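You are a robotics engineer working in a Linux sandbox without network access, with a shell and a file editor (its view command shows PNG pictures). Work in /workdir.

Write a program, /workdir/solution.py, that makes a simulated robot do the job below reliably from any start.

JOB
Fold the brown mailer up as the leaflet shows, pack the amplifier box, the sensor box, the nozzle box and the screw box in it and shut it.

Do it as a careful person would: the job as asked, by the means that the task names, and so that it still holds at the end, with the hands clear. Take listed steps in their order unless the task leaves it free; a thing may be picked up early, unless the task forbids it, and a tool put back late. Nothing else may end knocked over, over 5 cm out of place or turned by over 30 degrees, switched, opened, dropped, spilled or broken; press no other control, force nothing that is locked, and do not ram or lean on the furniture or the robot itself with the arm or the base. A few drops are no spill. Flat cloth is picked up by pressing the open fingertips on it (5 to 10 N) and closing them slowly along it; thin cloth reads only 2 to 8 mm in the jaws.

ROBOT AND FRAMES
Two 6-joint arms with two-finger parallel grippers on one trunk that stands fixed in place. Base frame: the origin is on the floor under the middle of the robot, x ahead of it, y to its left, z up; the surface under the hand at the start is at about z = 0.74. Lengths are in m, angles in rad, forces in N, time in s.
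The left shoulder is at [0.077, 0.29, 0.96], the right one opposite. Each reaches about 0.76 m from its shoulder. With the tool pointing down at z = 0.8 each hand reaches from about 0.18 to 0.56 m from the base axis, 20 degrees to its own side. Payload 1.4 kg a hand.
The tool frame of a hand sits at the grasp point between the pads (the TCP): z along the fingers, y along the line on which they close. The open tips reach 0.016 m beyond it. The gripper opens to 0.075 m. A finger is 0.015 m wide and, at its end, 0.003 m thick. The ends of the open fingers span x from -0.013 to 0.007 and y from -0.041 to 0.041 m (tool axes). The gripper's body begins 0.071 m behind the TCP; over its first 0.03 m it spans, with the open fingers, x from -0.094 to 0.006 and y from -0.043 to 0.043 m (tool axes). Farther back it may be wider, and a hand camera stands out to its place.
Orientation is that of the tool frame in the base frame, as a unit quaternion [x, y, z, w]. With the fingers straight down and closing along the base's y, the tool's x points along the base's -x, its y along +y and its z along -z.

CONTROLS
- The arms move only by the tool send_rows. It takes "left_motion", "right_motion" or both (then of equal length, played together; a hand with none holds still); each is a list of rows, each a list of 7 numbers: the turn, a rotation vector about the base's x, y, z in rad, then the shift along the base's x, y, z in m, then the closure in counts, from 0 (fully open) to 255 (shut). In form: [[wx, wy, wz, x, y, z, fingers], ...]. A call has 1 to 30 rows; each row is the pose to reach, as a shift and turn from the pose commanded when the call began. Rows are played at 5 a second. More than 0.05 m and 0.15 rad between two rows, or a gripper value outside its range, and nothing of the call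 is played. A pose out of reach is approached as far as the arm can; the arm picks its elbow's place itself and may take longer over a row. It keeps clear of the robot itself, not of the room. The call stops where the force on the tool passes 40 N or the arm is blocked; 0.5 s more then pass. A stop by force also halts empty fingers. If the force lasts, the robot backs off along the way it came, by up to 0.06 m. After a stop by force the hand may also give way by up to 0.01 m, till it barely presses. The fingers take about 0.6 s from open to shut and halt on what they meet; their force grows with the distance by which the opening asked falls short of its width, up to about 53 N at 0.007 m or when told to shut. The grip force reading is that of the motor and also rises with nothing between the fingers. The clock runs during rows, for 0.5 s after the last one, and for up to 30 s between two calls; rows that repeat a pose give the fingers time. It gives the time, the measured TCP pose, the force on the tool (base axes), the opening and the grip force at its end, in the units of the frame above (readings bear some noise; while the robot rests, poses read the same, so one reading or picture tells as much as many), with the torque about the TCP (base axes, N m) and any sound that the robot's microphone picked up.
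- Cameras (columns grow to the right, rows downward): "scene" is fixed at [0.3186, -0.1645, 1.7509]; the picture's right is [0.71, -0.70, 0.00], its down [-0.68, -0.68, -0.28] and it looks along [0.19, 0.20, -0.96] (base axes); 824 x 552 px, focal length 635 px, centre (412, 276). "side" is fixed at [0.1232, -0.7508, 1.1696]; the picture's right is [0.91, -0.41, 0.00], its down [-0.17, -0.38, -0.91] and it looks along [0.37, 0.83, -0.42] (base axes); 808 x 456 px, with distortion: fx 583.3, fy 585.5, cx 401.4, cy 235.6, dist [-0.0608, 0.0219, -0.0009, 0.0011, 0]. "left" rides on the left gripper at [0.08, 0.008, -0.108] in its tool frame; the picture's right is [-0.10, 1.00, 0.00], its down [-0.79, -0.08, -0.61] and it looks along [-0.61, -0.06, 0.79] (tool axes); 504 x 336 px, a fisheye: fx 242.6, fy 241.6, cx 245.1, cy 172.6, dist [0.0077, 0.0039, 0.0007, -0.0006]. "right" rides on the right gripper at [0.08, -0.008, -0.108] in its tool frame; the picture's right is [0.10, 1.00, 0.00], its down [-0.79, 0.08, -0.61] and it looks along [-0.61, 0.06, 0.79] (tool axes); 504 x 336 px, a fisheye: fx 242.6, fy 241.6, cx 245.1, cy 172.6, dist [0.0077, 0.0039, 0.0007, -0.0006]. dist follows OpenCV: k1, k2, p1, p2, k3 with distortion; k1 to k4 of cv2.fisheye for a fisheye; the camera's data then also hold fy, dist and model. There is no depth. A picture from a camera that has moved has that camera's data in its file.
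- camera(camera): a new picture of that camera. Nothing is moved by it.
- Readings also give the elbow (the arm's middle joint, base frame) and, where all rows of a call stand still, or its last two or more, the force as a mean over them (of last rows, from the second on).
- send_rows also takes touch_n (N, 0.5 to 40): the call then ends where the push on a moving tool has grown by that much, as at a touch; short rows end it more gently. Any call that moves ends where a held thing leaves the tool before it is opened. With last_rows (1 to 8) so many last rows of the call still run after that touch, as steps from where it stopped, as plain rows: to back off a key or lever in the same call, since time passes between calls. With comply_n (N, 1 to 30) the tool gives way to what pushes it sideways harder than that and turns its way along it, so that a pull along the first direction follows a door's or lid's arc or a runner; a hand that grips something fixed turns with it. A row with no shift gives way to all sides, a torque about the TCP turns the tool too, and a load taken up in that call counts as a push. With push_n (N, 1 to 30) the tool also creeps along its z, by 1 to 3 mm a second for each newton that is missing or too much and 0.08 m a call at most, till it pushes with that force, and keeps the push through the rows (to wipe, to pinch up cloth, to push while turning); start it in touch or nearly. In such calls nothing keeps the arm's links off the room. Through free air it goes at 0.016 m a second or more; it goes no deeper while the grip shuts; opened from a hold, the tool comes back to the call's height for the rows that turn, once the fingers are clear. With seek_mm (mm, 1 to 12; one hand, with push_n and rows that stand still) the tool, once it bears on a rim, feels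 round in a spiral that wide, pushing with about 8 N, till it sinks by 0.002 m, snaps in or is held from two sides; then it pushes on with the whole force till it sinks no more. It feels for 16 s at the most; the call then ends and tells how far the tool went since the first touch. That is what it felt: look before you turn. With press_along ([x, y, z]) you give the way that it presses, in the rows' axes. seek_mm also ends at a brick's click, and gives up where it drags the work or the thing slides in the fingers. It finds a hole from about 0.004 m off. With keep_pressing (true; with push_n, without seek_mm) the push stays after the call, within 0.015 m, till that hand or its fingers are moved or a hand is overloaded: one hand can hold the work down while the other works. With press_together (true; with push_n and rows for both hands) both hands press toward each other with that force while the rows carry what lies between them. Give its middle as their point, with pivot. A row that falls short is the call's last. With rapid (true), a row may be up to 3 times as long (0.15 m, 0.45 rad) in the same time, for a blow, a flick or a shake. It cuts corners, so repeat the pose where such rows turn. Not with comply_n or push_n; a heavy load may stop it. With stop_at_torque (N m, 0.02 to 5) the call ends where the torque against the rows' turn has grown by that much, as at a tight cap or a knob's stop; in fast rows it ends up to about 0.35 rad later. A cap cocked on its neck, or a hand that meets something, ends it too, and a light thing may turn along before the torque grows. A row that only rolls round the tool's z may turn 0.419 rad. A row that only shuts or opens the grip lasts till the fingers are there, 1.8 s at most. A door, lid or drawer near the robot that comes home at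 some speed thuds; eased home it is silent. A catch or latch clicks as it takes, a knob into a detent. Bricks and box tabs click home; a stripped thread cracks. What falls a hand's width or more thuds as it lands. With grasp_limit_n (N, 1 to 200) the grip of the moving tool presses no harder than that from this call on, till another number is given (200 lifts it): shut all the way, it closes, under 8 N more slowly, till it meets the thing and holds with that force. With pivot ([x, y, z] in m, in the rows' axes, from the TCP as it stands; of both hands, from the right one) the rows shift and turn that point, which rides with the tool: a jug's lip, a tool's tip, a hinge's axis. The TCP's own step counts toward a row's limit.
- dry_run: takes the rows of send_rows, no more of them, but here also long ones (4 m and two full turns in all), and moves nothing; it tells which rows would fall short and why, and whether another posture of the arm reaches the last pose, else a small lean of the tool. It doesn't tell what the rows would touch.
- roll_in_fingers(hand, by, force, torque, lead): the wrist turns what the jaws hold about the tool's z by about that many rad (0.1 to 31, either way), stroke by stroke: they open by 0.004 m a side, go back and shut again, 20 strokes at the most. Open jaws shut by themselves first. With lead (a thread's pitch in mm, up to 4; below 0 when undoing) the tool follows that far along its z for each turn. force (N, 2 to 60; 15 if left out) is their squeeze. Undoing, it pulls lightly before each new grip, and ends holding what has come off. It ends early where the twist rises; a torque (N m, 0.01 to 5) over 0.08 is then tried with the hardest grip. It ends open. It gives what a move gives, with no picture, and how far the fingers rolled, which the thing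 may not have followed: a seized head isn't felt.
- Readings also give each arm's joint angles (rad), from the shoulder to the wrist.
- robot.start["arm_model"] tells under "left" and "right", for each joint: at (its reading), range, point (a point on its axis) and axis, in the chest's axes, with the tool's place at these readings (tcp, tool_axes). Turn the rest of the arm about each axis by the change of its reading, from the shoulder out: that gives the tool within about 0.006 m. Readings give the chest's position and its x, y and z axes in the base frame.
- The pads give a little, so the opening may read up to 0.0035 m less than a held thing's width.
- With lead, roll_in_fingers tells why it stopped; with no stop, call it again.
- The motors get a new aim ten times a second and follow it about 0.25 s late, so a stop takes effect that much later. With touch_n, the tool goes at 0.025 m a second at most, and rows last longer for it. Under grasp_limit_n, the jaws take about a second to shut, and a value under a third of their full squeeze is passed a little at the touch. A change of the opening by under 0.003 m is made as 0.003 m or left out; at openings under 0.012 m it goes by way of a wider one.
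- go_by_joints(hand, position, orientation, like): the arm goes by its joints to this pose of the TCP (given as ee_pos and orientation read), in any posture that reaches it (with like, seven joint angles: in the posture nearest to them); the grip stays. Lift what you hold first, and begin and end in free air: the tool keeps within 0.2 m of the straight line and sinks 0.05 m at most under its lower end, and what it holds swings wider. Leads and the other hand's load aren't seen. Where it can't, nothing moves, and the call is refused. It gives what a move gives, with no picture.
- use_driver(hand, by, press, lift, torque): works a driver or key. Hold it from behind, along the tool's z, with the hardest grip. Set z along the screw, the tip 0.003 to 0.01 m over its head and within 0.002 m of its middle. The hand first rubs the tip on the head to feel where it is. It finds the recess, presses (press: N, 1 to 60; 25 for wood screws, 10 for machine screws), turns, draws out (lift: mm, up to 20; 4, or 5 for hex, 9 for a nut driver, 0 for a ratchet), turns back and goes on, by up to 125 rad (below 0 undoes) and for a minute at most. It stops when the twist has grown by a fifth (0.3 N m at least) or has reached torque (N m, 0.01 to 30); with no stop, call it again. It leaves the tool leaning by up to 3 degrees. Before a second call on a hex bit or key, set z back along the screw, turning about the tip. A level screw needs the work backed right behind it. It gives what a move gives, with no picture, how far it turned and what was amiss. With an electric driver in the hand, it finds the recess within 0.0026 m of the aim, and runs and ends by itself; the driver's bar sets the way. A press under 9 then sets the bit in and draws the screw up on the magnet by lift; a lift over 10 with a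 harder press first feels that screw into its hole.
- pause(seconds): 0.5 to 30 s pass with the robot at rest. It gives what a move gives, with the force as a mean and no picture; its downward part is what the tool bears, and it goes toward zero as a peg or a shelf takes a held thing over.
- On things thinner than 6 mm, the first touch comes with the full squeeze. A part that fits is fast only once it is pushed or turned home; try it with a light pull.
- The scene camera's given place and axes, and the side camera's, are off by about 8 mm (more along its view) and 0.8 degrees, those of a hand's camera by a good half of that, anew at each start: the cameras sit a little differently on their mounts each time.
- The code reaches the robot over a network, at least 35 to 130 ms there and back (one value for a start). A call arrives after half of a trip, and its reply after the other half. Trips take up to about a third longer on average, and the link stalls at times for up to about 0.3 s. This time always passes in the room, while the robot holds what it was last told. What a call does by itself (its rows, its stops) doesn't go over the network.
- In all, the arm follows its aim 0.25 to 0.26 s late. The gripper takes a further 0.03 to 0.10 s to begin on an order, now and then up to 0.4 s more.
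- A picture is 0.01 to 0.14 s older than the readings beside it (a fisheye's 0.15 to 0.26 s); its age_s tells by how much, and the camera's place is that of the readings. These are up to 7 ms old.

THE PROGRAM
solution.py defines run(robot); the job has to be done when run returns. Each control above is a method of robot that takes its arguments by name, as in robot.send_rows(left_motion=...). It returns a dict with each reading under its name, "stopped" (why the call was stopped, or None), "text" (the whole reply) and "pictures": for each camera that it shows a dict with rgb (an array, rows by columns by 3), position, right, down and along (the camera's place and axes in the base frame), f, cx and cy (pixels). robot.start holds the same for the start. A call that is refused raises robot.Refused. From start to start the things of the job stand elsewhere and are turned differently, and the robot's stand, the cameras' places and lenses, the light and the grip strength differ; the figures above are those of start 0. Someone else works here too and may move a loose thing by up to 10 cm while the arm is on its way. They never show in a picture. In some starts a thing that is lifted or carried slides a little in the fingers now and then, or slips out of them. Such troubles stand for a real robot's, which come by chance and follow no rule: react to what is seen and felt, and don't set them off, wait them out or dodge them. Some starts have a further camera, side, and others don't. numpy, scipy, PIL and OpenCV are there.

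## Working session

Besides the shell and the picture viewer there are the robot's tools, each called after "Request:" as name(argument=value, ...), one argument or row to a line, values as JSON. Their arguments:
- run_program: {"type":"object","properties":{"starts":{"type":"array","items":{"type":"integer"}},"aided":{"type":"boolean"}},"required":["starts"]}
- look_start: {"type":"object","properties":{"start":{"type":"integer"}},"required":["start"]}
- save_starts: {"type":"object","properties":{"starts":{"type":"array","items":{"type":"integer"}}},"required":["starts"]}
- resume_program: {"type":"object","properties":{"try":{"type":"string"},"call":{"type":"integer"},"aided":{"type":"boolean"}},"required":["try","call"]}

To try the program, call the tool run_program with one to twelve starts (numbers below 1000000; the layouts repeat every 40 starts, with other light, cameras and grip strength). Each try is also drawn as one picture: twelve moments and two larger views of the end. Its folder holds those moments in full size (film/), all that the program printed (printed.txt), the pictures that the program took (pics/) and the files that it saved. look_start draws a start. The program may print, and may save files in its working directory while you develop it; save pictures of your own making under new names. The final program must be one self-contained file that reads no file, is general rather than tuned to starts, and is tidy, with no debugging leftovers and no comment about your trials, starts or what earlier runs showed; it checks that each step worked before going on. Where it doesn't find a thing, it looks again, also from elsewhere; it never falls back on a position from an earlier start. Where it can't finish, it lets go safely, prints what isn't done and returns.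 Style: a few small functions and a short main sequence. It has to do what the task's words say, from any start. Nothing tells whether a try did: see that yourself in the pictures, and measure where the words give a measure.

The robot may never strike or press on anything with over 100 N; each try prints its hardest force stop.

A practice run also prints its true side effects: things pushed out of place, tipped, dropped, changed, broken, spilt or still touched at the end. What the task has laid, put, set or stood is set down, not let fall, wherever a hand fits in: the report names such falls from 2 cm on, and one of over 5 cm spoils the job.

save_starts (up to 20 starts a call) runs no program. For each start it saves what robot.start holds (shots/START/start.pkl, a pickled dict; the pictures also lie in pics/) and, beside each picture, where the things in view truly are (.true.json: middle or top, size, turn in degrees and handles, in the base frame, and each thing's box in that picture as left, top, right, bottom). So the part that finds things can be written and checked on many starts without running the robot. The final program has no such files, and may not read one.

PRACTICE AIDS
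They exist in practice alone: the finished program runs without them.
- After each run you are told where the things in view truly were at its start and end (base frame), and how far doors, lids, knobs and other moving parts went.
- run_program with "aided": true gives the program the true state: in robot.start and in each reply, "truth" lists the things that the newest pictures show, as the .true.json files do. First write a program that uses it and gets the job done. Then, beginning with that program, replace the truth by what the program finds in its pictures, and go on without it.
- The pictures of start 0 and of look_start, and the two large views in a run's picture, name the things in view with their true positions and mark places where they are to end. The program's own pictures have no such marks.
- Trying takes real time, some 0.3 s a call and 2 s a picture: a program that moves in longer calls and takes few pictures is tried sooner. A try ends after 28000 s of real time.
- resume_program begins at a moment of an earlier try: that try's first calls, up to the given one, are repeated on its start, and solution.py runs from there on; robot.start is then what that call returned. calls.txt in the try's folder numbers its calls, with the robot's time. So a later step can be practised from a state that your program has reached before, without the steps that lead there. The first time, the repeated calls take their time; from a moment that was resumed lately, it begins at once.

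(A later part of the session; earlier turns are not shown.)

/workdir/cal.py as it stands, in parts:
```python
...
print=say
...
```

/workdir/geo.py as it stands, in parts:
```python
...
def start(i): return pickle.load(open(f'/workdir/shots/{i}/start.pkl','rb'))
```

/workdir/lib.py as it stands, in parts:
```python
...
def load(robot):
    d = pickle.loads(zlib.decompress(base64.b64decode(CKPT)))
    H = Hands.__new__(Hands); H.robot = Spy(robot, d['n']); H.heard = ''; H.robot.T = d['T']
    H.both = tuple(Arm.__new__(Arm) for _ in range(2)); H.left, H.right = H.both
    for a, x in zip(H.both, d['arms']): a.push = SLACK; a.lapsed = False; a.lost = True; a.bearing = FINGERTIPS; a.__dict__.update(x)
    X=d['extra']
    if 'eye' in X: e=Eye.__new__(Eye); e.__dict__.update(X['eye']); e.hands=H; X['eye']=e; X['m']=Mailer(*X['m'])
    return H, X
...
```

```bash
cd /workdir; cat src/a_math.py src/b_arm.py src/d_calib.py
```

```text
"""Fold a roll-end mailer with two arms, pack four small boxes in it and shut it.

Poses are 4x4 matrices. A hand's pose is that of the point between its fingertips.
The mailer's frame lies under the middle of its floor: u toward the lid, v to the left, z up.
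"""
import re
from contextlib import suppress
from functools import lru_cache, reduce
from itertools import islice, product

import cv2
import numpy as np
from scipy.ndimage import map_coordinates
from scipy.optimize import least_squares
from scipy.spatial.transform import Rotation

TABLE = 0.74
CARD = 0.003
TIP = 0.016
MM = 0.001
OPEN, SHUT = 0.075, 0.0
SIDES = {"left": 1, "right": -1}


class Failed(Exception):
    """A step could not be done."""


# ---------------------------------------------------------------- geometry

def unit(v):
    return np.asarray(v, float) / np.linalg.norm(v)


def turn(w):
    return cv2.Rodrigues(np.asarray(w, float))[0]


def turn_of(R):
    return Rotation.from_matrix(R).as_rotvec()


def pose(R=np.eye(3), p=(0, 0, 0)):
    T = np.eye(4)
    T[:3, :3], T[:3, 3] = R, p
    return T


def inverse(T):
    return pose(T[:3, :3].T, -T[:3, :3].T @ T[:3, 3])


def apply(T, points):
    return np.asarray(points, float) @ T[:3, :3].T + T[:3, 3]


def shifted(T, by):
    return pose(T[:3, :3], T[:3, 3] + by)


def flat(x, y, yaw):
    """The pose of a thing that lies on the table."""
    return pose(turn([0, 0, yaw]), [x, y, TABLE])


def yaw_of(T):
    return np.arctan2(T[1, 0], T[0, 0])


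def wrap(angle, period=2 * np.pi):
    return (angle + period / 2) % period - period / 2


def about(point, axis, angle):
    R = turn(unit(axis) * angle)
    return pose(R, point - R @ np.asarray(point, float))


def between(A, B, t):
    R = turn(t * turn_of(B[:3, :3] @ A[:3, :3].T)) @ A[:3, :3]
    return pose(R, A[:3, 3] + t * (B[:3, 3] - A[:3, 3]))


def gap(A, B):
    """Distance and angle between two poses."""
    return np.linalg.norm(B[:3, 3] - A[:3, 3]), np.linalg.norm(turn_of(B[:3, :3] @ A[:3, :3].T))


def square(R):
    u, _, v = np.linalg.svd(np.asarray(R, float))
    return u @ v


def attitude(yaw=0, lean=0, toward=0):
    """Fingers down with the camera on the robot's side, turned by yaw, then leant so that
    they point toward the given bearing. All in degrees."""
    yaw, lean, toward = np.radians([yaw, lean, toward])
    down = np.diag([-1.0, 1, -1])
    return turn(lean * np.array([np.sin(toward), -np.cos(toward), 0])) @ turn([0, 0, yaw]) @ down


# ---------------------------------------------------------------- arms

JOINTS = [0, 1, 3, 4, 5, 6]
STIFFNESS = np.array([78.0, 75, 65, 11, 11, 10])
SLACK = np.zeros(3)
OUT_OF_REACH = "out of reach"
TO_TIP = pose(p=[0, 0, TIP])
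FINGERTIPS, PALM = np.zeros(3), MM * np.array([6, 0, -87])
CUBE = np.array(list(product((-1, 1), repeat=3)))
HAND = [MM * np.array([(x, side * y, z) for x, y, z in corners for side in (1, -1)]) for corners in (
    [(-10, 45, 4), (10, 45, 4), (-105, 55, -65), (15, 55, -65), (-105, 55, -130), (15, 55, -130)],
    [(0, 28, -105), (108, 28, -105), (0, 28, -165), (108, 28, -165)],
    [(x, 60, z) for x in (-125, 35) for z in (-120, -225)])]


class Arm:
    """One arm: its kinematics, what is known of its errors, and what it was last told."""

    def __init__(self, name, start):
        model, chest = start["arm_model"][name], np.array(start["chest position"])
        self.name, self.side = name, SIDES[name]
        self.home = np.array(model["at"])[JOINTS]
        self.limits = np.array(model["range"])[JOINTS]
        self.points = np.array(model["point"])[JOINTS] + chest
        self.axes = np.array([unit(model["axis"][j]) for j in JOINTS])
        self.tool = pose(square(np.transpose(model["tool_axes"])), model["tcp"] + chest) @ TO_TIP
        self.offset, self.base = np.zeros(6), np.zeros(3)
        self.friction = np.radians([0.2, 0.78, 0.45, 0.4, 0.45, 0.35])
        self.mount = self.lens = None
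        self.lost, self.lapsed, self.bearing = True, False, FINGERTIPS
        self.read(start)
        self.opening = self.width
        self.rebase()

    def read(self, reply):
        n = self.name
        self.reading = pose(Rotation.from_quat(reply[n + "_orientation"]).as_matrix(),
                            reply[n + "_ee_pos"]) @ TO_TIP
        self.joints = np.array(reply[n + "_joint angles"])[JOINTS]
        self.width = reply[n + "_gripper_width"]
        self.force = np.array(reply.get(n + "_mean force", reply[n + "_force"]))

    def rebase(self):
        """Take the place where the arm is for the one it was told to go to."""
        self.aim, self.lead, self.push = self.reading, np.zeros(6), SLACK
        self.goal_joints = self.joints + self.offset
        self.goal = self.true_pose()

    def state(self):
        return self.goal, self.opening, self.push

    def chain(self, q):
        """The tips' pose, and each joint's axis and a point on it."""
        R, t, axes, points = np.eye(3), np.zeros(3), [], []
        for axis, point, angle in zip(self.axes, self.points, q - self.home):
            axes.append(R @ axis)
            points.append(R @ point + t)
            r = turn(axis * angle)
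            t, R = t + R @ (point - r @ point), R @ r
        return pose(R, t) @ self.tool, np.array(axes), np.array(points)

    def forward(self, q):
        return shifted(self.chain(q)[0], self.base)

    def true_pose(self):
        return self.forward(self.joints + self.offset)

    def solids(self):
        """Convex bodies that hold the arm as it stands."""
        tips, _, points = self.chain(self.joints + self.offset)
        joints = points[1:5, None] + 0.045 * CUBE
        return [np.r_[a, b] for a, b in zip(joints, joints[1:])] + [apply(tips, part) for part in HAND]

    def solve(self, T, q=None, margin=0.02):
        """Joint angles for a true pose, and by how much they miss it."""
        q = self.goal_joints if q is None else q
        low, high = (self.limits + self.offset[:, None] + [margin, -margin]).T
        for _ in range(40):
            now, axes, points = self.chain(q)
            error = np.r_[T[:3, 3] - self.base - now[:3, 3],
                          0.1 * turn_of(T[:3, :3] @ now[:3, :3].T)]
            if np.linalg.norm(error) < 5e-5:
                break
            J = np.r_[np.cross(axes, now[:3, 3] - points).T, 0.1 * axes.T]
            for _ in range(2):
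                step = J.T @ np.linalg.solve(J @ J.T + 2e-5 * np.eye(6), error)
                J = J * ~(((q <= low) & (step < 0)) | ((q >= high) & (step > 0)))
            new = np.clip(q + step * min(1, 0.4 / (np.abs(step).max() + 1e-9)), low, high)
            if np.abs(new - q).max() < 1e-4:
                break
            q = new
        return q, np.linalg.norm(error)

    def order(self, q, push=SLACK):
        """The pose to command so that the soft joints come to q and the tips push as asked."""
        self.lead = np.clip(self.lead + 3 * (q - self.goal_joints), -self.friction, self.friction)
        self.goal_joints, self.push = q, push
        tips, axes, points = self.chain(q)
        told = q - self.offset + self.lead + np.cross(axes, apply(tips, self.bearing) - points) @ push / STIFFNESS
        return self.chain(np.clip(told, *(self.limits + [0.004, -0.004]).T))[0]


def row_between(start, T, opening):
    shift = (T @ inverse(TO_TIP))[:3, 3] - (start @ inverse(TO_TIP))[:3, 3]
    counts = np.clip(255 * (1 - opening / OPEN), 0, 255)
    return [*map(float, turn_of(T[:3, :3] @ start[:3, :3].T)), *map(float, shift), float(counts)]


class Hands:
    """Moves both arms along paths of true poses."""

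    def __init__(self, robot):
        self.robot = robot
        self.left, self.right = (Arm(name, robot.start) for name in SIDES)
        self.both = self.left, self.right
        self.heard = ""

    def other(self, arm):
        return self.right if arm is self.left else self.left

    def take(self, reply):
        for arm in self.both:
            arm.read(reply)
        self.heard += reply["text"]
        return reply

    def picture(self, name):
        return self.robot.camera(camera=name)["pictures"][name]

    def jump(self, arm, T):
        """Go to a pose by the joints; this also makes the commanded pose known."""
        q, miss = arm.solve(T)
        q = q if miss < MM else min((q, miss), arm.solve(T, arm.home), key=lambda found: found[1])[0]
        aim = arm.order(q)
        tcp = aim @ inverse(TO_TIP)
        like = np.insert(q - arm.offset, 2, 0)
        reply = self.take(self.robot.go_by_joints(
            hand=arm.name, position=tcp[:3, 3].tolist(), like=like.tolist(),
            orientation=Rotation.from_matrix(tcp[:3, :3]).as_quat().tolist()))
        arm.aim, arm.goal, arm.lost = aim, T, False
        return reply

    def travel(self, paths, speed=0.2, **options):
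        """Move briskly through free air, by the joints where the straight way is barred.
        An arm whose commanded pose was lost at a stop gets it anew."""
        ends = {arm: reduce(waypoint, path, arm.state()) for arm, path in paths.items()}
        stopped = self.move(paths, speed=speed, spin=0.7, **options)
        if stopped not in (None, OUT_OF_REACH):
            return stopped
        for arm, (T, _, _) in ends.items():
            if arm.lost or stopped:
                self.jump(arm, T)
        return stopped and self.move({arm: [end] for arm, end in ends.items()}, **options)

    def move(self, paths, speed=0.12, spin=0.55, **options):
        """paths maps arms to lists of waypoints. A waypoint is a pose, an opening, a push, or a
        tuple of such; what it leaves out stays. The arms pass their waypoints together.
        Returns why they were stopped, if they were."""
        steps = {arm: [] for arm in paths}
        last = {arm: arm.state() for arm in paths}
        for i in range(max(map(len, paths.values()))):
            ahead, count = {}, 1
            for arm, path in paths.items():
                ahead[arm] = waypoint(last[arm], path[i]) if i < len(path) else last[arm]
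                (A, a, f), (B, b, g) = last[arm], ahead[arm]
                distance, angle = gap(A, B)
                count = max(count, 5 * distance / speed, 5 * angle / spin, abs(b - a) / 0.02,
                            np.linalg.norm(g - f) / 4)
            count = int(np.ceil(count - 1e-6))
            for arm in paths:
                (A, a, f), (B, b, g) = last[arm], ahead[arm]
                steps[arm] += [(between(A, B, t), a + (b - a) * t, f + (g - f) * t)
                               for t in np.arange(1, count + 1) / count]
            last = ahead
        return self.play(steps, **options)

    def play(self, steps, carrying=False, **options):
        """Send the steps as rows. An idle arm that lost its push at a stop gets it back."""
        rows = [{arm: (arm.order(arm.solve(T)[0], push), opening) for arm, (T, opening, push) in zip(steps, step)}
                for step in zip(*steps.values())]
        for arm in steps:
            arm.goal, arm.lapsed = steps[arm][-1][0], False
        while rows:
            held = {arm: (arm.order(arm.goal_joints, arm.push), arm.opening) for arm in self.both if arm.lapsed}
            rows = [held | row for row in rows]
            rows = short_rows([{arm: (arm.aim, arm.opening) for arm in rows[0]}] + rows)
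            batch = rows[:30]
            reply = self.take(self.robot.send_rows(**options, **{
                arm.name + "_motion": [row_between(arm.aim, *row[arm]) for row in batch] for arm in batch[0]}))
            stopped = reply["stopped"] or (OUT_OF_REACH if OUT_OF_REACH in reply["text"] else None)
            row = re.search(r"row (\d+)", reply["stopped"] or reply["text"].partition(OUT_OF_REACH)[2])
            done = min(int(row[1]), len(batch)) if row else len(batch)
            for arm, (aim, opening) in batch[done - 1].items():
                arm.aim, arm.opening, arm.lapsed = aim, opening, False
            for arm in self.both:
                if reply["stopped"] or f"{arm.name} hand {OUT_OF_REACH}" in reply["text"]:
                    arm.aim, arm.lost, arm.lapsed = arm.reading, True, arm not in steps and arm.push.any()
            if stopped and (carrying or "left the tool" not in stopped):
                for arm in steps:
                    if arm.aim is arm.reading:
                        arm.rebase()
                return stopped
            rows = rows[done:] or rows[-1:] * bool(stopped)
        return None


def short_rows(rows):
    """The rows after the first, with more put in where the steps are too long."""
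    out = []
    for last, row in zip(rows, rows[1:]):
        parts = max(int(np.ceil(max(d / 0.042, a / 0.14, 1e-6))) for d, a in (gap(last[arm][0], row[arm][0]) for arm in row))
        out += [{arm: (between(last[arm][0], T, k / parts), opening) for arm, (T, opening) in row.items()}
                for k in range(1, parts + 1)]
    return out


def waypoint(last, item):
    state = list(last)
    for part in item if isinstance(item, tuple) else (item,):
        state[(1, 2, 0)[np.ndim(part)]] = part
    return tuple(state)


# ---------------------------------------------------------------- calibration

APEX = np.array([0.0045, 0.0025, 0.0])
# The hand's yaw, lean and its bearing, then its place from the blank's middle in mm.
LOOKS = [(75, 50, -90, 20, 260, 130), (60, 60, -90, -50, 240, 110), (85, 55, -60, -10, 180, 90),
         (70, 55, -60, -120, 60, 90), (50, 25, -30, -60, -80, 140), (55, 20, 0, 60, -60, 90),
         (75, 5, 90, 100, -60, 80), (-45, 20, 0, -110, -80, 140), (-90, 25, 0, 30, 120, 110),
         (-90, 25, -150, -10, 130, 100), (-45, 55, -90, 30, 110, 180), (-40, 20, -30, 80, 140, 90),
         (-30, 10, 60, 100, 190, 180), (-65, 50, -30, -80, 240, 170)]


def rest_pose(arm):
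    return pose(attitude(), [0.24, 0.44 * arm.side, 0.95])


def park(hands, *arms):
    """Lift the hands and take them aside, out of the cameras' way."""
    arms = arms or hands.both
    hands.travel({arm: [shifted(arm.goal, [0, 0, max(0.0, 0.92 - arm.goal[2, 3])]), rest_pose(arm)]
                  for arm in arms})


def find_apex(views, guess):
    """The pixel of a fingertip's point, which stays dark in all of a hand's pictures."""
    grey = np.median([v.grey for v in views], 0)
    column, row = np.int32(guess)
    patch = cv2.resize(grey[row - 16:row + 20, column - 16:column + 16], None, fx=8, fy=8,
                       interpolation=cv2.INTER_CUBIC)
    dark = patch < (np.percentile(patch, 4) + np.percentile(patch, 70)) / 2
    _, labels, stats, _ = cv2.connectedComponentsWithStats(np.uint8(dark))
    rows, columns = np.nonzero(labels == 1 + stats[1:, cv2.CC_STAT_AREA].argmax())
    top = rows < rows.min() + 12
    return np.array([column - 16 + (columns[top].mean() + 0.5) / 8, row - 16 + rows.min() / 8])


def fit_lens(views, nominal):
    """The hand camera's true pose on the hand, from where it sees the open fingertips."""
    tips = np.array([APEX * [1, s, 1] + [0, s * OPEN / 2, 0] for s in (-1, 1)])
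    seen = np.array([find_apex(views, p) for p in views[0].project(tips, nominal)])
    fit = least_squares(lambda x: np.r_[(views[0].project(tips, nudge(nominal, x)) - seen).ravel() / 0.3,
                                        x[:3] / 0.004, x[3:] / 0.003], np.zeros(6))
    return nudge(nominal, fit.x)


def reach_margin(arm, T):
    """How far the nearest joint stays from its stop; below zero out of reach or too near the robot's stand."""
    q, miss = arm.solve(T, arm.home)
    bulges = apply(T, MM * np.array([(98, 0, -150), (98, 0, -116), (-44, 0, -215), (-94, 0, -100)]))
    if miss > MM or ((bulges[:, 0] < 0.195) & (bulges[:, 2] < 0.92)).any():
        return -1.0
    return min(np.min(q - arm.offset - arm.limits[:, 0]), np.min(arm.limits[:, 1] - q + arm.offset))


def look_poses(arm, blank):
    """Varied poses from which the hand's camera sees the blank."""
    for yaw, lean, toward, dx, dy, height in LOOKS:
        place = np.array([min(blank[0, 3], 0.42), blank[1, 3], TABLE]) + MM * np.array([dx, dy * arm.side, height])
        poses = (pose(attitude(yaw * arm.side, lean, toward * arm.side), place + back * np.array([-0.5, arm.side, 0]))
                 for back in np.arange(0, 0.13, 0.02))
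        yield from islice((T for T in poses if reach_margin(arm, T) > 0.08), 1)


def survey(hands, arm, blank):
    """Look at the blank from many postures, and learn the joints' friction and the camera's place.
    Returns the joint readings and the view for each posture."""
    shots, lags = [], []
    friction, arm.friction = arm.friction, np.zeros(6)
    for T in look_poses(arm, blank):
        with suppress(hands.robot.Refused):
            hands.jump(arm, T)
            shots.append((arm.joints, View(hands.picture(arm.name))))
            lags.append(arm.goal_joints - arm.offset - arm.joints)
            nominal = inverse(arm.reading) @ shots[-1][1].given
    if len(shots) < 4:
        raise Failed(f"the {arm.name} hand cannot look at the mailer")
    arm.friction = 0.9 * (friction + 2 * np.median(np.abs(lags), 0)) / 3
    arm.lens = arm.mount = fit_lens([view for _, view in shots], nominal)
    hands.jump(arm, rest_pose(arm))
    return shots


def sightings(arm, shots, blank):
    """The joint readings and the camera's pose in the blank's frame, for each view that shows it well."""
    found = []
    for joints, view in shots:
        camera = inverse(blank) @ arm.forward(joints + arm.offset) @ arm.lens
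        camera, _ = fit_outline(view, camera, slide, 3, (30, 18))
        camera, agree = fit_outline(view, camera, nudge, 6, (14, 8, 4, 3, 2))
        if agree > 90:
            found.append((joints, camera))
    return found


def fit_arms(seen, blank):
    """Fit both arms' joint offsets and the blank's pose to the sightings."""
    def residuals(x):
        place = flat(*x[:3])
        out = [(x[:3] - start) / [0.012, 0.012, 0.01]]
        for arm, e in zip(seen, x[3:].reshape(2, -1)):
            out += [e[:6] / 0.025, e[6:9] / 0.002, e[9:12] / 0.005, e[12:] / 0.0007]
            for joints, camera in seen[arm]:
                hand = place @ camera @ inverse(arm.mount) @ pose(turn(e[9:12]), e[12:])
                told = shifted(arm.chain(joints + e[:6])[0], e[6:9])
                out += [(hand[:3, 3] - told[:3, 3]) / 0.0014, turn_of(hand[:3, :3] @ told[:3, :3].T) / 0.007]
        return np.concatenate(out)

    start = np.r_[blank[:2, 3], yaw_of(blank)]
    x = least_squares(residuals, np.r_[start, np.zeros(30)], loss="soft_l1", f_scale=1.5).x
    for arm, e in zip(seen, x[3:].reshape(2, -1)):
        arm.goal_joints = arm.goal_joints - arm.offset + e[:6]
        arm.offset, arm.base = e[:6], e[6:9]
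        arm.lens = inverse(pose(turn(e[9:12]), e[12:])) @ arm.mount
        arm.goal = arm.forward(arm.goal_joints)
    return flat(*x[:3])


def see_blank(hands):
    """A view from the scene camera and the flat blank's pose in it."""
    for back in (0, 0.04, 0.08):
        for arm in hands.both:
            hands.jump(arm, shifted(rest_pose(arm), [-back, back * arm.side, 0]))
        scene = View(hands.picture("scene"))
        blank = find_blank(scene)
        if blank is not None:
            return scene, blank
    raise Failed("the flat mailer was not found")


def calibrate(hands):
    """Use the blank as a target to correct the arms and the scene camera.
    Returns the scene camera's view and the blank's pose."""
    _, blank = see_blank(hands)
    for _ in range(3):
        shots = {arm: survey(hands, arm, blank) for arm in hands.both}
        before, (scene, blank) = blank, see_blank(hands)
        if np.greater(gap(before, blank), [0.002, 0.01]).any():
            continue
        true_blank = blank
        for _ in range(3):
            seen = {arm: sightings(arm, shots[arm], true_blank) for arm in hands.both}
            true_blank = fit_arms(seen, blank)
        dbg_shots(hands, seen, shots, blank, true_blank)
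        if min(map(len, seen.values())) >= 5:
            scene.T = true_blank @ fit_outline(scene, inverse(blank) @ scene.T, nudge, 6, (4, 3, 2))[0]
            return scene, true_blank
    raise Failed("the flat mailer was not seen well enough")
```

```bash
cd /workdir; cat cal.py t2.py t3.py; cat src/dev.py exp.py mk.py
```

```text
from lib import *
import sys,glob
print=say
def loadcal(d):
    c=pickle.load(open(d+'/cal.pkl','rb')); A=[Arm.__new__(Arm) for _ in 'ab']
    for a,x in zip(A,c['arms']): a.__dict__.update(x)
    return A,c
if __name__=='__main__':
  for s in sys.argv[1:]:
    A,c=loadcal(f'runs/085_start{s}'); a=A[0]
    print('start',s,'fit-true',(c['fit']-c['true'])[:2,3]/MM,np.degrees(wrap(yaw_of(c['fit'])-yaw_of(c['true']))))
    for q,cam in c['seen']['left']:
        hand=c['true']@cam@inverse(a.mount); b=a.base; a.base=np.zeros(3); qt,e=a.solve(hand,q+a.offset,margin=-.3); a.base=b
        seen=c['fit']@cam@inverse(a.lens); told=a.forward(q+a.offset)
        print(np.degrees(q).round().astype(int),'dq',np.degrees(qt-q),'res',(seen-told)[:3,3]/MM,np.degrees(turn_of(seen[:3,:3]@told[:3,:3].T)))
from cal import *
def fit(a,seen,place,sb,sm,loss='cauchy'):
    def res(e):
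        out=[e[:6]/.05,e[6:9]/sb,e[9:12]/.01,e[12:15]/sm]
        for q,cam in seen:
            hand=place@cam@inverse(a.mount)@pose(turn(e[9:12]),e[12:15]); told=shifted(a.chain(q+e[:6])[0],e[6:9])
            out+=[(hand-told)[:3,3]/.0012,turn_of(hand[:3,:3]@told[:3,:3].T)/.006]
        return np.concatenate(out)
    x=least_squares(res,np.zeros(15),loss='soft_l1').x; x=least_squares(res,x,loss=loss,f_scale=2).x
    r=res(x)[15:].reshape(-1,6); n=np.linalg.norm(r[:,:3],axis=1)*1.2
    return x,n
for s in (0,2,5,6,1,3,4,8):
    A,c=loadcal(f'runs/085_start{s}'); print('start',s,'fit-true',(c['fit']-c['true'])[:2,3]/MM,'%.1f'%np.degrees(wrap(yaw_of(c['fit'])-yaw_of(c['true']))))
    for a in A:
        x,n=fit(a,c['seen'][a.name],c['true'],.02,.005)
        print('  ',a.name[0],'off',np.degrees(x[:6]),'base',x[6:9]/MM,'mount',np.degrees(x[9:12]),x[12:]/MM,'res',n.round().astype(int))
exec(open('t2.py').read().split('for s in (0')[0])
from refit import view
ims=[]
for s,name,ks in ((0,'left',(6,7)),(0,'right',(6,7)),(6,'left',(12,)),(2,'left',(4,))):
    A,c=loadcal(f'runs/085_start{s}'); a=A[name=='right']; seen=c['seen'][name]
    x,n=fit(a,seen,c['true'],.02,.005); fs=[f for f in sorted(glob.glob(f'runs/085_start{s}/pics/*_{name}.png'))[1:]]
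    for k in ks:
        v=view(fs[k]); q,cam=seen[k]; im=v.rgb.copy()
        model=inverse(c['true'])@shifted(a.chain(q+x[:6])[0],x[6:9])@inverse(pose(turn(x[9:12]),x[12:15]))@a.mount
        for C,col in ((cam,(255,0,0)),(model,(0,255,0))):
            for p in v.project(np.c_[RIM,0*RIM[:,0]+.002],C): cv2.circle(im,tuple(np.int32(p-.5+.5)),0,col)
        print(s,name,k,fit_outline(v,cam,nudge,6,(2,))[1],fit_outline(v,model,nudge,6,(8,4,2))[1],v.data.get('age_s'))
        ims.append(im)
cv2.imwrite('v/m.png',np.vstack([np.hstack(ims[:3]),np.hstack(ims[3:6])])[...,::-1])
# ---- dev only
import pickle, base64, zlib
np.set_printoptions(precision=1, suppress=True, linewidth=200)
class Spy:
    def __init__(s, robot, n=0):
        s.r, s.n, s.start, s.Refused, s.T, s.log, s.last = robot, n, robot.start, robot.Refused, {}, [], robot.start
        s.time = 0; s.note(robot.start)
    def note(s, r):
        for t in r.get('truth', []): s.T[t['name'].replace('brown mailer ', '')] = dict(t, n=s.n)
    def __getattr__(s, k):
        def f(**a):
            s.n += 1
            r = getattr(s.r, k)(**a); s.note(r)
            if 'left_force' in r: s.last = r
            s.time = r.get('time_s', s.time)
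            if r.get('stopped'): print('  STOP', s.n, k, r['stopped'][:75])
            odd = [l for l in r['text'].split('\n') if k != 'camera' and not l.startswith(('left_', 'right_', 'chest', 'time_s', 'left joints', 'right joints', 'stops so far', 'stopped in'))]
            if odd: print('  TXT', s.n, odd)
            return r
        return f
SHORT = {'front wall':'F','back wall':'B','lid':'lid','tuck flap':'flap'}
for _s in ('left','right'):
    for _a,_b in (('front ear','fe'),('back ear','be'),('outer wall','o'),('wall top','t'),('inner wall','i'),('lid wing','w')): SHORT[_s+' '+_a]=_s[0].upper()+_b
def true_mailer(spy):
    b = spy.T['brown mailer']; return flat(*b['centre'][:2], np.radians(b['yaw'] + 90))
def report(H, label='', M=None, arms=()):
    spy = H.robot; b = spy.T.get('brown mailer')
    s = ' '.join(f"{SHORT[k]}={t['now']:.0f}" + ('' if t['n'] == spy.n else '?') for k, t in spy.T.items() if k in SHORT and abs(t['now']) > .6)
    print(f'[{spy.n}] {label}:', s, '|', b and (b['centre'], b['yaw'] + 90, b['tilt']))
    for a in arms:
        print('     ', a.name, 'tip', apply(inverse(M), a.true_pose()[:3, 3]) / MM, 'goal', apply(inverse(M), a.goal[:3, 3]) / MM, 'F', a.force @ M[:3, :3], 'w %.1f' % (a.width / MM), 'g %.1f' % spy.last[a.name+'_finger_force'], 'rot %.1f' % np.degrees(gap(a.goal, a.true_pose())[1]))
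def snap(H, *names):
    k = H.robot.n
    for n in names:
        p = H.picture(n); cv2.imwrite(f's{k:03d}_{n}.jpg', p['rgb'][..., ::-1], [cv2.IMWRITE_JPEG_QUALITY, 95])
LOG=[]; LOOKS_LOG=[]; say=print
def print(*a):
    LOG.append(' '.join(map(str,a)))
def flush():
    open('log.txt','w').write('\n'.join(LOG)+'\n'); pickle.dump(LOOKS_LOG,open('looks.pkl','wb'))
def save(H, name, **extra):
    if 'eye' in extra: extra['eye']={k:v for k,v in extra['eye'].__dict__.items() if k!='hands'}
    if 'm' in extra: extra['m']=(extra['m'].place,extra['m'].angles)
    d = dict(n=H.robot.n, arms=[a.__dict__ for a in H.both], extra=extra, T=H.robot.T)
    pickle.dump(d, open(f'ck_{name}.pkl', 'wb')); print('checkpoint', name, H.robot.n)
def load(robot):
    d = pickle.loads(zlib.decompress(base64.b64decode(CKPT)))
    H = Hands.__new__(Hands); H.robot = Spy(robot, d['n']); H.heard = ''; H.robot.T = d['T']
    H.both = tuple(Arm.__new__(Arm) for _ in range(2)); H.left, H.right = H.both
    for a, x in zip(H.both, d['arms']): a.push = SLACK; a.lapsed = False; a.lost = True; a.bearing = FINGERTIPS; a.__dict__.update(x)
    X=d['extra']
    if 'eye' in X: e=Eye.__new__(Eye); e.__dict__.update(X['eye']); e.hands=H; X['eye']=e; X['m']=Mailer(*X['m'])
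    return H, X
def trace(H, M, cuts, cams=(), minlen=4):
    """Split the next long moves at these waypoint numbers and report."""
    def move(paths, **k):
        n = max(map(len, paths.values()))
        if n < minlen: return Hands.move(H, paths, **k)
        cs = [0] + [c for c in cuts if c < n] + [n]
        for a, b in zip(cs, cs[1:]):
            r = Hands.move(H, {arm: p[a:b] or [arm.goal] for arm, p in paths.items()}, **k)
            if cams: snap(H, *cams)
            report(H, 'wp%d' % b, M, list(paths))
            if r: return r
    H.move = move
def untrace(H): H.__dict__.pop('move', None)
KEYS = {'F':'front','B':'back','lid':'lid','flap':'flap'}
for _s,_g in (('L',1),('R',-1)):
    for _a,_b in (('fe','front ear'),('be','back ear'),('o','outer'),('t','top'),('i','inner'),('w','wing')): KEYS[_s+_a]=(_b,_g)
def truth(H, *cams):
    snap(H, *(cams or ('scene','side'))); spy=H.robot
    return Mailer(true_mailer(spy), {KEYS[SHORT[k]]: t['now'] for k, t in spy.T.items() if k in SHORT})
def dbg(H,label,cams=('side',)):
    snap(H,*cams); report(H,label,true_mailer(H.robot),[a for a in H.both if np.linalg.norm(a.push)>0])
def res(H,a,label):
    print('   ',H.robot.n,a.name,label,'miss',(a.true_pose()[:3,3]-a.goal[:3,3])/MM,'dq',np.round(np.degrees(a.goal_joints-a.offset-a.joints),2).tolist(),'lead',np.round(np.degrees(a.lead),1).tolist(),'w %.1f g %.1f'%(a.width/MM,H.robot.last[a.name+'_finger_force']))
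NAMES={v:k for k,v in KEYS.items()}
_mailer=Eye.mailer
def mailer_logged(eye,place,*shapes):
    m=_mailer(eye,place,*shapes); H=eye.hands; spy=H.robot
    LOOKS_LOG.append(dict(n=spy.n,place=place,shapes=shapes,joints=[a.joints for a in H.both],got=(m.place,m.angles),T=dict(spy.T),t=spy.time))
    out=f'[{spy.n}] SEE q{eye.quality:.2f} {m.place[:2,3]/MM} {np.degrees(yaw_of(m.place)):.1f}'
    if 'brown mailer' in spy.T:
        t=true_mailer(spy); out+=f' err {(m.place[:2,3]-t[:2,3])/MM} {np.degrees(wrap(yaw_of(m.place)-yaw_of(t))):.1f}'
    ta={KEYS[SHORT[k]]: t for k, t in spy.T.items() if k in SHORT}
    for k,a in m.angles.items():
        t=ta.get(k)
        if k!='floor' and (abs(a)>8 or (t and abs(t['now'])>8)): out+=f" {NAMES[k]}={a:.0f}"+(f"/{t['now']:.0f}"+'?'*(t['n']!=spy.n) if t else '')
    print(out+box_report(H)); return m
Eye.mailer=mailer_logged

def dbg_shots(H,seen,shots,blank,fit):
    spy=H.robot; t=true_mailer(spy) if 'brown mailer' in spy.T else None
    pickle.dump(dict(seen={a.name:v for a,v in seen.items()},arms=[a.__dict__ for a in H.both],blank=blank,fit=fit,true=t),open('cal.pkl','wb'))
    for a in H.both:
        e=np.array([(fit@c@inverse(a.lens))[:3,3]-a.forward(q+a.offset)[:3,3] for q,c in seen[a]])/MM
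        print('cal',a.name,len(seen[a]),'/',len(shots[a]),'rms',np.sqrt((e**2).mean(0)),'max %.1f'%np.abs(e).max(),np.degrees(a.offset))
def box_report(H):
    spy=H.robot; out=''
    if 'brown mailer' not in spy.T: return out
    M=true_mailer(spy)
    for k,t in spy.T.items():
        if k.endswith(' box'):
            p=apply(inverse(M),t['centre'])/MM
            if abs(p[0])<70 and abs(p[1])<100: out+=f" {k[:3]}({p[0]:.0f},{p[1]:.0f},{p[2]:.0f},{np.degrees(wrap(np.radians(t['yaw'])-yaw_of(M),np.pi)):.0f},t{t['tilt']})"
    return out
import traceback,time
UNTIL=99
def run(robot):
    t0=time.time(); k=-1
    try:
        if 'CKPT' in globals():
            H,X=load(robot); eye,m,first=X['eye'],X['m'],X['stage']
        else:
            H=Hands(Spy(robot)); view,blank=calibrate(H); eye=Eye(H,view,blank); m=Mailer(blank); first=0
            eye.places=work_places(eye,blank); print('table',eye.table[0]/MM,'offsets',[np.degrees(a.offset) for a in H.both])
        for k in range(first,min(UNTIL,len(STEPS))):
            save(H,str(k),eye=eye,m=m,stage=k); print('====',k,STEPS[k].__name__,'t %.0f real %.0f'%(H.robot.time,time.time()-t0))
            m=STEPS[k](H,eye,m)
        save(H,str(k+1),eye=eye,m=m,stage=k+1); say('END',LOG[-2][:300])
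    except Exception as e:
        print(traceback.format_exc()); say('FAILED',k,repr(e)[:300])
    finally:
        flush(); say('real %.0f'%(time.time()-t0))
# usage: mk.py exp.py [checkpoint.pkl]
import sys,glob,base64,zlib,pickle
s=''.join(open(f).read() for f in sorted(glob.glob('/workdir/src/[a-z]_*.py')))
open('/workdir/lib.py','w').write(s+open('/workdir/src/dev.py').read())
if len(sys.argv)>1:
    s+=open('/workdir/src/dev.py').read()
    if len(sys.argv)>2:
        b=open(sys.argv[2],'rb').read(); s+=f"CKPT={base64.b64encode(zlib.compress(b))!r}\n"; print('resume at call',pickle.loads(b)['n'])
    s+=open(sys.argv[1]).read(); compile(s,'s','exec'); open('/workdir/solution.py','w').write(s)
```

```bash
cd /workdir; cat src/c_vision.py src/e_model.py
```

```text
# ---------------------------------------------------------------- cameras

class View:
    """A picture with its camera's lens and pose."""

    def __init__(self, data, T=None):
        self.data, self.rgb = data, data["rgb"]
        self.given = pose(square(np.c_[data["right"], data["down"], data["along"]]), data["position"])
        self.T = self.given if T is None else T
        colour = self.rgb.astype(np.float32) + 8
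        self.grey = cv2.GaussianBlur(colour.mean(2), (0, 0), 0.6)
        self.brown = cv2.GaussianBlur((colour[..., 0] - colour[..., 2]) / colour.sum(2), (0, 0), 0.7)

    def project(self, points, T=None):
        x, y, z = np.moveaxis(apply(inverse(self.T if T is None else T), points), -1, 0)
        d = self.data
        if d.get("model") == "fisheye":
            r = np.hypot(x, y) + 1e-12
            angle = np.arctan2(r, z)
            scale = angle * np.polyval(np.r_[d["dist"][::-1], 1], angle ** 2) / r
            a, b = x * scale, y * scale
        else:
            a, b = x / np.maximum(z, 0.01), y / np.maximum(z, 0.01)
            if "dist" in d:
                k1, k2, p1, p2, k3 = d["dist"]
                r2 = np.minimum(a * a + b * b, 2)
                scale = np.polyval([k3, k2, k1, 1], r2)
                a, b = (a * scale + 2 * p1 * a * b + p2 * (r2 + 2 * a * a),
                        b * scale + p1 * (r2 + 2 * b * b) + 2 * p2 * a * b)
        return np.stack([d["cx"] + d["f"] * a, d["cy"] + d.get("fy", d["f"]) * b], -1)

    def inside(self, pixels, border=3):
        height, width = self.grey.shape
        return ((pixels > border) & (pixels < [width - border, height - border])).all(-1)

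    def sample(self, image, pixels):
        return map_coordinates(image, [pixels[..., 1] - 0.5, pixels[..., 0] - 0.5], order=1, mode="nearest")

    def plan(self, image, xs, ys, z=TABLE):
        """The picture as seen from straight above, on a level plane: rows are x, columns y."""
        x, y = np.meshgrid(xs, ys, indexing="ij")
        pixels = (self.project(np.stack([x, y, np.full_like(x, z)], -1)) - 0.5).astype(np.float32)
        return cv2.remap(image, pixels[..., 0], pixels[..., 1], cv2.INTER_LINEAR)


def nudge(T, x):
    return pose(turn(x[:3]) @ T[:3, :3], T[:3, 3] + x[3:])


# ---------------------------------------------------------------- the flat blank

HALF_OUTLINE = MM * np.array([
    (-101.5, 0), (-104, 6.5), (-111.7, 9.5), (-111.7, 90), (-110, 90), (-108, 116), (-94, 140.5),
    (-61, 140.5), (-57, 136), (-57, 91.5), (-55.3, 91.5), (-55.3, 152.5), (-51.5, 153),
    (-48.8, 214.5), (-37, 214.5), (-37, 217.5), (-21, 217.5), (-21, 214.5), (21, 214.5),
    (21, 217.5), (37, 217.5), (37, 214.5), (48.8, 214.5), (51.5, 153), (55.3, 152.5),
    (55.3, 91.5), (57, 91.5), (57, 136), (61, 140.5), (94, 140.5), (108, 116), (110, 90),
    (112, 90), (112, 83), (114.5, 83), (117, 94), (122, 104), (131, 114), (143, 123), (159, 132),
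    (194, 132), (209.5, 84.5), (217, 83), (217, 78.5), (250, 78.5), (263.5, 73), (270, 58), (270, 0)])
OUTLINE = np.r_[HALF_OUTLINE, HALF_OUTLINE[-2:0:-1] * [1, -1]]


def within(polygon, point):
    """How far a point lies inside a polygon; below zero outside."""
    return cv2.pointPolygonTest(np.float32(polygon / MM), tuple(map(float, point / MM)), True) * MM


def rim_points(polygon, step=0.004):
    """Points along a polygon's longer sides, with their outward normals."""
    found = []
    for a, b in zip(polygon, np.roll(polygon, -1, 0)):
        length, along = np.linalg.norm(b - a), unit(b - a)
        normal = np.array([-along[1], along[0]])
        if length > 0.012:
            found += [np.r_[a + along * t, normal] for t in np.arange(0.003, length - 0.002, step)]
    found = np.array([f for f in found if within(polygon, f[:2] + 0.006 * f[2:]) < -0.003])
    return found[:, :2], found[:, 2:]


RIM, RIM_NORMALS = rim_points(OUTLINE)


def rim_hits(view, camera, reach):
    """Where brown ends near the blank's outline, for a camera pose in the blank's frame."""
    facing = ((camera[:2, 3] - RIM) * RIM_NORMALS).sum(1) > 0
    points = np.c_[RIM, np.where(facing, 0.0005, CARD)]
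    pixels = view.project(points, camera)
    out = np.c_[RIM_NORMALS, np.zeros(len(RIM))] * MM
    along = view.project(points + np.cross(out, [0, 0, 1]), camera) - pixels
    normals = along[:, ::-1] * [1, -1] / np.linalg.norm(along, axis=1)[:, None]
    normals *= np.sign((normals * (view.project(points + out, camera) - pixels)).sum(1))[:, None]
    offsets = np.arange(-reach - 2, reach + 2.01, 0.25)
    line = pixels[:, None] + normals[:, None] * offsets[None, :, None]
    brown, grey = view.sample(view.brown, line), view.sample(view.grey, line)
    fall = (brown[:, :-16] - brown[:, 16:] > 0.07) & (grey[:, 16:] > 0.6 * grey[:, :-16])
    slope = (brown[:, 5:-11] - brown[:, 11:-5]) * fall
    good = (slope.max(1) > 0) & view.inside(pixels)
    hits = pixels + normals * offsets[slope.argmax(1) + 8][:, None]
    return points[good], hits[good], normals[good]


def fit_outline(view, camera, place, size, reaches):
    """Fit the numbers x so that the outline, seen from place(camera, x), lies on the picture's.
    Returns the camera's pose in the blank's frame and how many points agree."""
    for reach in reaches:
        points, hits, normals = rim_hits(view, camera, reach)
        if len(points) < 30:
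            return camera, 0
        fit = least_squares(lambda x: ((view.project(points, place(camera, x)) - hits) * normals).sum(1),
                            np.zeros(size), loss="cauchy", f_scale=max(0.5, reach / 5), x_scale="jac")
        camera = place(camera, fit.x)
    return camera, int((np.abs(fit.fun) < 1).sum())


def slide(camera, x):
    return pose(turn([0, 0, x[2]]), [x[0], x[1], 0]) @ camera


def find_blank(view):
    """The flat blank's pose in a picture from above, or None."""
    cell, half = 0.004, 72
    xs, ys = np.arange(-0.15, 1.0, cell), np.arange(-0.7, 0.7, cell)
    bright = view.grey > 0.45 * np.median(view.grey[view.grey > np.percentile(view.grey, 50)])
    brown = view.plan(np.clip((view.brown - 0.09) / 0.05, -1, 1).astype(np.float32) * bright, xs, ys)
    best = -np.inf, None
    for yaw in np.radians(np.arange(0, 360, 4)):
        shape = np.zeros((2 * half + 1,) * 2, np.float32)
        corners = OUTLINE @ turn([0, 0, yaw])[:2, :2].T / cell + half
        cv2.fillPoly(shape, [np.int32(np.round(corners[:, ::-1]))], 1)
        shape = 2 * shape - cv2.dilate(shape, np.ones((13, 13)))
        _, score, _, (j, i) = cv2.minMaxLoc(cv2.matchTemplate(brown, shape, cv2.TM_CCORR))
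        if score > best[0]:
            best = score, flat(xs[i + half], ys[j + half], yaw)
    camera, agree = fit_outline(view, inverse(best[1]) @ view.T, slide, 3, (10, 6, 4))
    return view.T @ inverse(camera) if agree > 60 else None


# ---------------------------------------------------------------- the mailer's panels

def mirrored(half):
    return half + [(u, -v) for u, v in reversed(half)]


def panel_table():
    """Each panel's parent, a point of its crease, its outward direction and its outline, in mm."""
    panels = {
        "floor": (None, (0, 0), (1, 0), mirrored([(-54, 93.2), (54, 93.2)])),
        "front": ("floor", (-54, 0), (-1, 0), mirrored([(-101.5, 0.1), (-104, 6.5), (-111.7, 9.5), (-111.7, 90), (-54, 90)])),
        "back": ("floor", (54, 0), (1, 0), mirrored([(54, 90), (112, 90)])),
        "lid": ("back", (112, 0), (1, 0), mirrored([(112, 82), (217, 82)])),
        "flap": ("lid", (217, 0), (1, 0), mirrored([(217, 78.5), (250, 78.5), (263.5, 73), (270, 58)]))}
    ear = [(57, 90), (57, 136), (61, 140.5), (94, 140.5), (108, 116), (110, 90)]
    for name, parent, hinge, outline in (
            ("front ear", "front", 90, [(-u, v) for u, v in ear]),
            ("back ear", "back", 90, ear),
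            ("wing", "lid", 82, [(114.5, 82), (117, 94), (122, 104), (131, 114), (143, 123), (159, 132),
                                 (194, 132), (209.5, 84.5), (209.5, 82)]),
            ("outer", "floor", 93.2, [(-55.3, 93.2), (-55.3, 151.3), (55.3, 151.3), (55.3, 93.2)]),
            ("top", "outer", 151.3, [(-51.5, 151.3), (-51.5, 158.1), (51.5, 158.1), (51.5, 151.3)]),
            ("inner", "top", 158.1, [(-51.3, 158.1), (-48.8, 214.5), (48.8, 214.5), (51.3, 158.1)])):
        for side in (1, -1):
            panels[name, side] = (parent if parent in panels else (parent, side), (0, side * hinge), (0, side),
                                  [(u, side * v) for u, v in outline])
    return panels


PANELS = panel_table()
CORNERS = {name: MM * np.array([(u, v, z) for u, v in panel[3] for z in (0, 3)]) for name, panel in PANELS.items()}


@lru_cache(maxsize=1000)
def crease(name, degrees):
    _, point, (du, dv), _ = PANELS[name]
    return about(np.r_[point, 1.5] * MM, [dv, -du, 0], np.radians(degrees))


class Mailer:
    """Where the mailer lies and how far each crease is bent, in degrees."""

    def __init__(self, place, angles=None):
        self.place, self.angles = place, {name: 0.0 for name in PANELS} | (angles or {})

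    def bent(self, angles):
        return Mailer(self.place, self.angles | angles)

    def frame(self, name):
        """What takes a panel's points from where they lie in the flat blank to where they are."""
        parent = PANELS[name][0]
        return self.frame(parent) @ crease(name, self.angles[name]) if parent else self.place

    def solids(self):
        return [apply(self.frame(name), corners) for name, corners in CORNERS.items()]

    def point(self, name, u, v, z=0):
        return apply(self.frame(name), MM * np.array([u, v, z]))

    def outward(self, name):
        return self.frame(name)[:3, :2] @ PANELS[name][2]

    def normal(self, name):
        """The way a panel moves as it is folded."""
        return self.frame(name)[:3, 2]
```

```bash
cd /workdir; python3 cal.py 0 5 | cut -c1-200
```

```text
start 0 fit-true [  2.3 -15.8] -1.6123243049927063
[-15  44  88  66  43  51] dq [-1.1 -1.9  4.  -4.1 -0.5  1.3] res [-1.4  0.1 -0.4] [-0.3 -0.4  0. ]
[-16  44 105  57  34  30] dq [-0.9 -1.2  2.3 -2.8  0.   0.9] res [ 1.6 -1.2  0.8] [-0.  -0.5 -0.2]
[ -4  28 141 -20  42  95] dq [-1.3 -1.3  2.8 -3.9 -1.5  2. ] res [ 0.6  0.8 -0.3] [-0.1 -0.   0.1]
[ 28  21 163 -54  64 110] dq [-0.2 -1.6  3.1 -4.7 -1.   2.9] res [ 0.6  1.2 -0.1] [ 0.4  0.  -0.4]
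[ 51  28  93  35  98 100] dq [ 1.2 -2.1  3.7 -4.6  0.3  4.5] res [-0.2  0.4 -3.3] [0.7 0.  0.1]
[ 42  57  50  56 103  96] dq [ 0.9 -4.2  7.9 -7.3  0.2  4.4] res [ 0.  -0.7 -1. ] [ 0.4 -0.4  0.2]
[ 32  68  32  84  95 107] dq [  0.7  -7.8  12.3 -10.9   0.5   4.4] res [ 8.7 -5.3 13.3] [-0.6 -2.9  0.2]
[ 63  48  56  66 107  17] dq [ 1.6 -3.4 12.4 -6.6  0.3  5.5] res [-11.7  23.7 -27.5] [4.8 1.9 0.3]
[ 38  29 101  31 106 -54] dq [ 1.  -2.8  5.1 -5.5  0.6  4.4] res [-0.8 -0.6 -1. ] [ 0.2 -0.1  0. ]
[ 23  47  68  80  71 -69] dq [ 0.3 -4.5  8.1 -7.9  0.5  4.2] res [ 0.9 -0.  -1.1] [ 0.2 -0.6  0.4]
[ 11  34  84  48  37 -27] dq [ 0.2 -3.8  5.6 -5.   0.5  3.3] res [-1.1 -1.6  0.7] [ 0.5 -0.1  0.2]
[ 23  39  83  39  87 -17] dq [ 0.1 -3.6  6.  -5.8 -0.2  3.6] res [-0.5  1.4  0.8] [-0.1  0.   0. ]
[ 15  47  47  81  99 -16] dq [-0.  -5.9 10.1 -8.  -0.4  3.7] res [-0.5 -0.3  1.3] [-0.4 -0.3  0.1]
[ 15 -32 154   9  79 -44] dq [-0.8 -5.2  2.2 -0.4 -0.8  3.1] res [0.2 0.7 2.3] [-0.1  0.1 -0. ]
start 5 fit-true [11.3 -3.6] -0.7978529740187971
[-28  33 123  20  36  59] dq [-2.2 -2.1  3.2 -3.4 -1.9 -3.5] res [-0.1  2.7 -0.6] [ 0.2 -0.4  0.2]
[ -9  13 163 -23  40  74] dq [-1.5 -2.5  2.8 -3.  -2.5 -2.4] res [1.6 0.3 0.4] [-0.2  0.1 -0.3]
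[ 37  11 119  27  92  86] dq [ 1.4 -2.3  2.6 -4.3 -0.6  0.4] res [ 2.  -1.5 -0.3] [ 0.3 -0.1 -0.3]
[30 37 88 38 99 83] dq [ 0.8 -2.9  4.4 -4.9 -0.9  0.3] res [-1.2  0.2 -0.3] [0.5 0.3 0.1]
[24 62 41 78 95 99] dq [ 0.7 -6.2  9.4 -8.7 -0.7  0.1] res [ 4.5 -3.   8.9] [ 0.2 -1.7 -0.2]
[ 54  22 100  46 105   8] dq [ 1.6 -1.7  6.2 -3.6 -0.8  1.3] res [-11.   19.1 -16.8] [3.9 2.1 0.2]
[ 21  16 119  22  99 -71] dq [ 0.1 -3.3  4.2 -4.4 -1.1  0.6] res [-0.5  0.8  0.5] [-0.1  0.2  0.8]
[  9  43  75  81  75 -84] dq [-0.2 -5.   8.2 -8.3 -1.7 -0.4] res [ 0.4 -2.6 -0.8] [-0.2 -1.   0.2]
[ -7  40  74  76  36 -57] dq [-0.7 -4.3  7.8 -7.  -0.3 -1.8] res [-1.8  1.4 -5.9] [ 1.3 -0.3 -0.4]
[  6  34  93  36  82 -33] dq [-0.7 -3.7  5.8 -5.3 -2.5 -1.2] res [-2.7  0.9 -0.3] [-0.5  0.7 -0.3]
[  4  48  46  80  98 -27] dq [-0.5 -7.3 11.7 -9.4 -2.2 -1.1] res [ 1.3 -0.5  3. ] [-0.5 -0.9 -0.3]
[-27 -25 148  23  51 -79] dq [-3.6 -3.5  1.8  0.  -4.1 -3.2] res [ 0.2 -0.9  1.4] [-1.2  0.1  0.4]
```

```bash
cd /workdir; python3 t2.py; python3 - <<'E'
import pickle,numpy as np
np.set_printoptions(precision=4,suppress=True)
s=pickle.load(open('shots/0/start.pkl','rb'))
m=s['arm_model']['left']
for k,v in m.items(): print(k,v)
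E
```

```text
start 0 fit-true [  2.3 -15.8] -1.6
   l off [ 0.2 -0.4  0.4 -3.8 -0.3  3.6] base [-13.2   6.   -1.6] mount [ 0.1 -0.4  0.1] [-1.5  1.3 -0.1] res [ 1  2  1  2  4  1 17 38  1  2  2  2  1  2]
   r off [-0.1  0.1  0.2  2.   1.5  0.7] base [ 8.   3.3 -1.9] mount [ 0.   0.4 -0. ] [-0.5  0.1 -0.3] res [ 0  3  1  1  1  2 10 12  2  1  2  2  1  1]
start 2 fit-true [ 4.4 -7.2] -1.0
   l off [-0.5  0.3  0.4 -2.9 -0.5  2.2] base [-12.3   1.4   2.1] mount [ 0.2 -0.1  0.1] [-1.7  0.9  0.6] res [ 1  1  1  5 23 20  3  2  3  1  1  1]
   r off [ 1.4  0.  -0.1 -0.2  2.8  0.1] base [-0. -2. -2.] mount [ 0.3 -0.2  0. ] [-1.3 -0.8  1.2] res [1 2 1 1 0 3 1 1 3 2 1 3]
start 5 fit-true [11.3 -3.6] -0.8
   l off [-0.5 -0.1  0.2 -4.  -1.6 -0.9] base [-15.    0.2  -1.3] mount [-0.2  0.  -0. ] [-1.7  2.1  2.1] res [ 2  1  1  2 10 29  1  3  6  3  4  2]
   r off [-0.2  0.9 -0.4 -1.5 -0.8  0.5] base [-4.7 -4.7  0.9] mount [ 0.1  0.1 -0. ] [-1.8 -0.5  0.7] res [2 0 0 2 1 3 2 2 5 1 2 1]
start 6 fit-true [-2.7  3. ] 0.2
   l off [ 0.4  0.  -0.   0.9  1.9 -0.2] base [ 4.1 -1.3 -2.9] mount [-0.2  0.1 -0. ] [-0.3  0.2  0.5] res [ 2  3  2  1  1  1  2  2  2  1  2  3 58  1]
   r off [ 0.7  0.2 -0.7  0.8  1.9  2.6] base [ 1.6 -1.5 -4.1] mount [-0.6  0.2 -0.1] [-0.6 -0.3  1.1] res [2 2 1 2 1 1 3 4 3 2 1 1 1 2]
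start 1 fit-true [-3.4 -1.5] -0.4
   l off [-0.3  0.6 -1.   0.7 -0.1 -3. ] base [-0.5 -0.1 -1.6] mount [ 0.4 -0.3 -0.1] [-1.8  1.2 -1.2] res [1 2 0 5 5 1 2 1 2 2]
   r off [-0.3  0.2 -0.2  1.7  0.3 -0.1] base [ 5.4  0.1 -1.4] mount [0.1 0.2 0. ] [-0.7 -0.5 -0.5] res [1 2 1 3 2 1 2 0 2 2 2 2 1]
start 3 fit-true [-9.8 -0.6] -0.2
   l off [-1.4  0.2 -0.3  2.9 -2.6  3. ] base [ 8.9  1.8 -5.7] mount [-0.2 -0.1  0.1] [-0.7  0.5  1.7] res [1 4 3 3 2 2 3 1 1 1 2 2 1]
   r off [ 0.5  0.3 -0.5  2.9  0.9 -0.7] base [11.8 -3.  -4.8] mount [ 0.1 -0.1  0. ] [-1.3 -1.1  0.2] res [1 2 1 3 1 1 2 2 1 2 2 2]
start 4 fit-true [11.2 -1.1] -0.3
   l off [-0.4 -0.1 -0.3 -2.5 -1.4  1. ] base [-12.6   2.8  -2.7] mount [-0.1  0.   0. ] [-1.   1.   1.2] res [1 2 2 2 1 5 1 1 2 2 6 2]
   r off [-0.1  0.8 -0.6 -1.9 -0.3  1.7] base [-7.8 -3.2 -0.9] mount [-0.4 -0.2 -0.1] [-2.3 -0.3  1.9] res [3 1 1 2 1 3 1 3 1 1 5 1]
start 8 fit-true [-3.3  2.6] 0.4
   l off [-1.   0.3  0.   2.  -1.5 -0.5] base [ 7.5 -0.6 -3.7] mount [ 0.2 -0.1 -0. ] [-0.8  1.   1.4] res [1 3 1 2 2 3 1 5 2 2 2 2 2 1]
   r off [ 0.6  0.3 -0.4 -0.4  1.  -2. ] base [-0.6 -0.5 -2.8] mount [-0.3 -0.   0.1] [-1.5 -0.5  1.4] res [1 3 1 1 2 1 2 0 1 1 2 2 1]
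at [0.52238, 0.24347, 0.0, 1.66661, 1.24843, 1.58022, 0.51697]
range [[-2.58309, 3.01942], [-1.53589, 2.05949], [0.0, 0.0], [0.03491, 3.05433], [-1.53589, 1.53589], [0.03491, 3.10669], [-2.05949, 2.05949]]
point [[0.06, 0.3, -0.0409], [0.0773, 0.29, 0.0], [0.0773, 0.29, 0.0], [0.1325, 0.2583, 0.2562], [0.35, 0.133, 0.2313], [0.3831, 0.114, 0.1566], [0.3486, 0.1342, 0.122]]
axis [[0.0, 0.0, -1.0], [0.4989, 0.8666, 0.0], [0.0, 0.0, 0.0], [0.4989, 0.8666, 0.0], [0.4989, 0.8666, 0.0], [0.8665, -0.4989, -0.0168], [0.0099, -0.0165, 0.9998]]
slides [False, False, False, False, False, False, False]
tcp [0.3033, 0.1366, -0.0085]
tool_axes [[-0.9999, 0.0054, 0.01], [0.0055, 0.9999, 0.0165], [-0.0099, 0.0165, -0.9998]]
```

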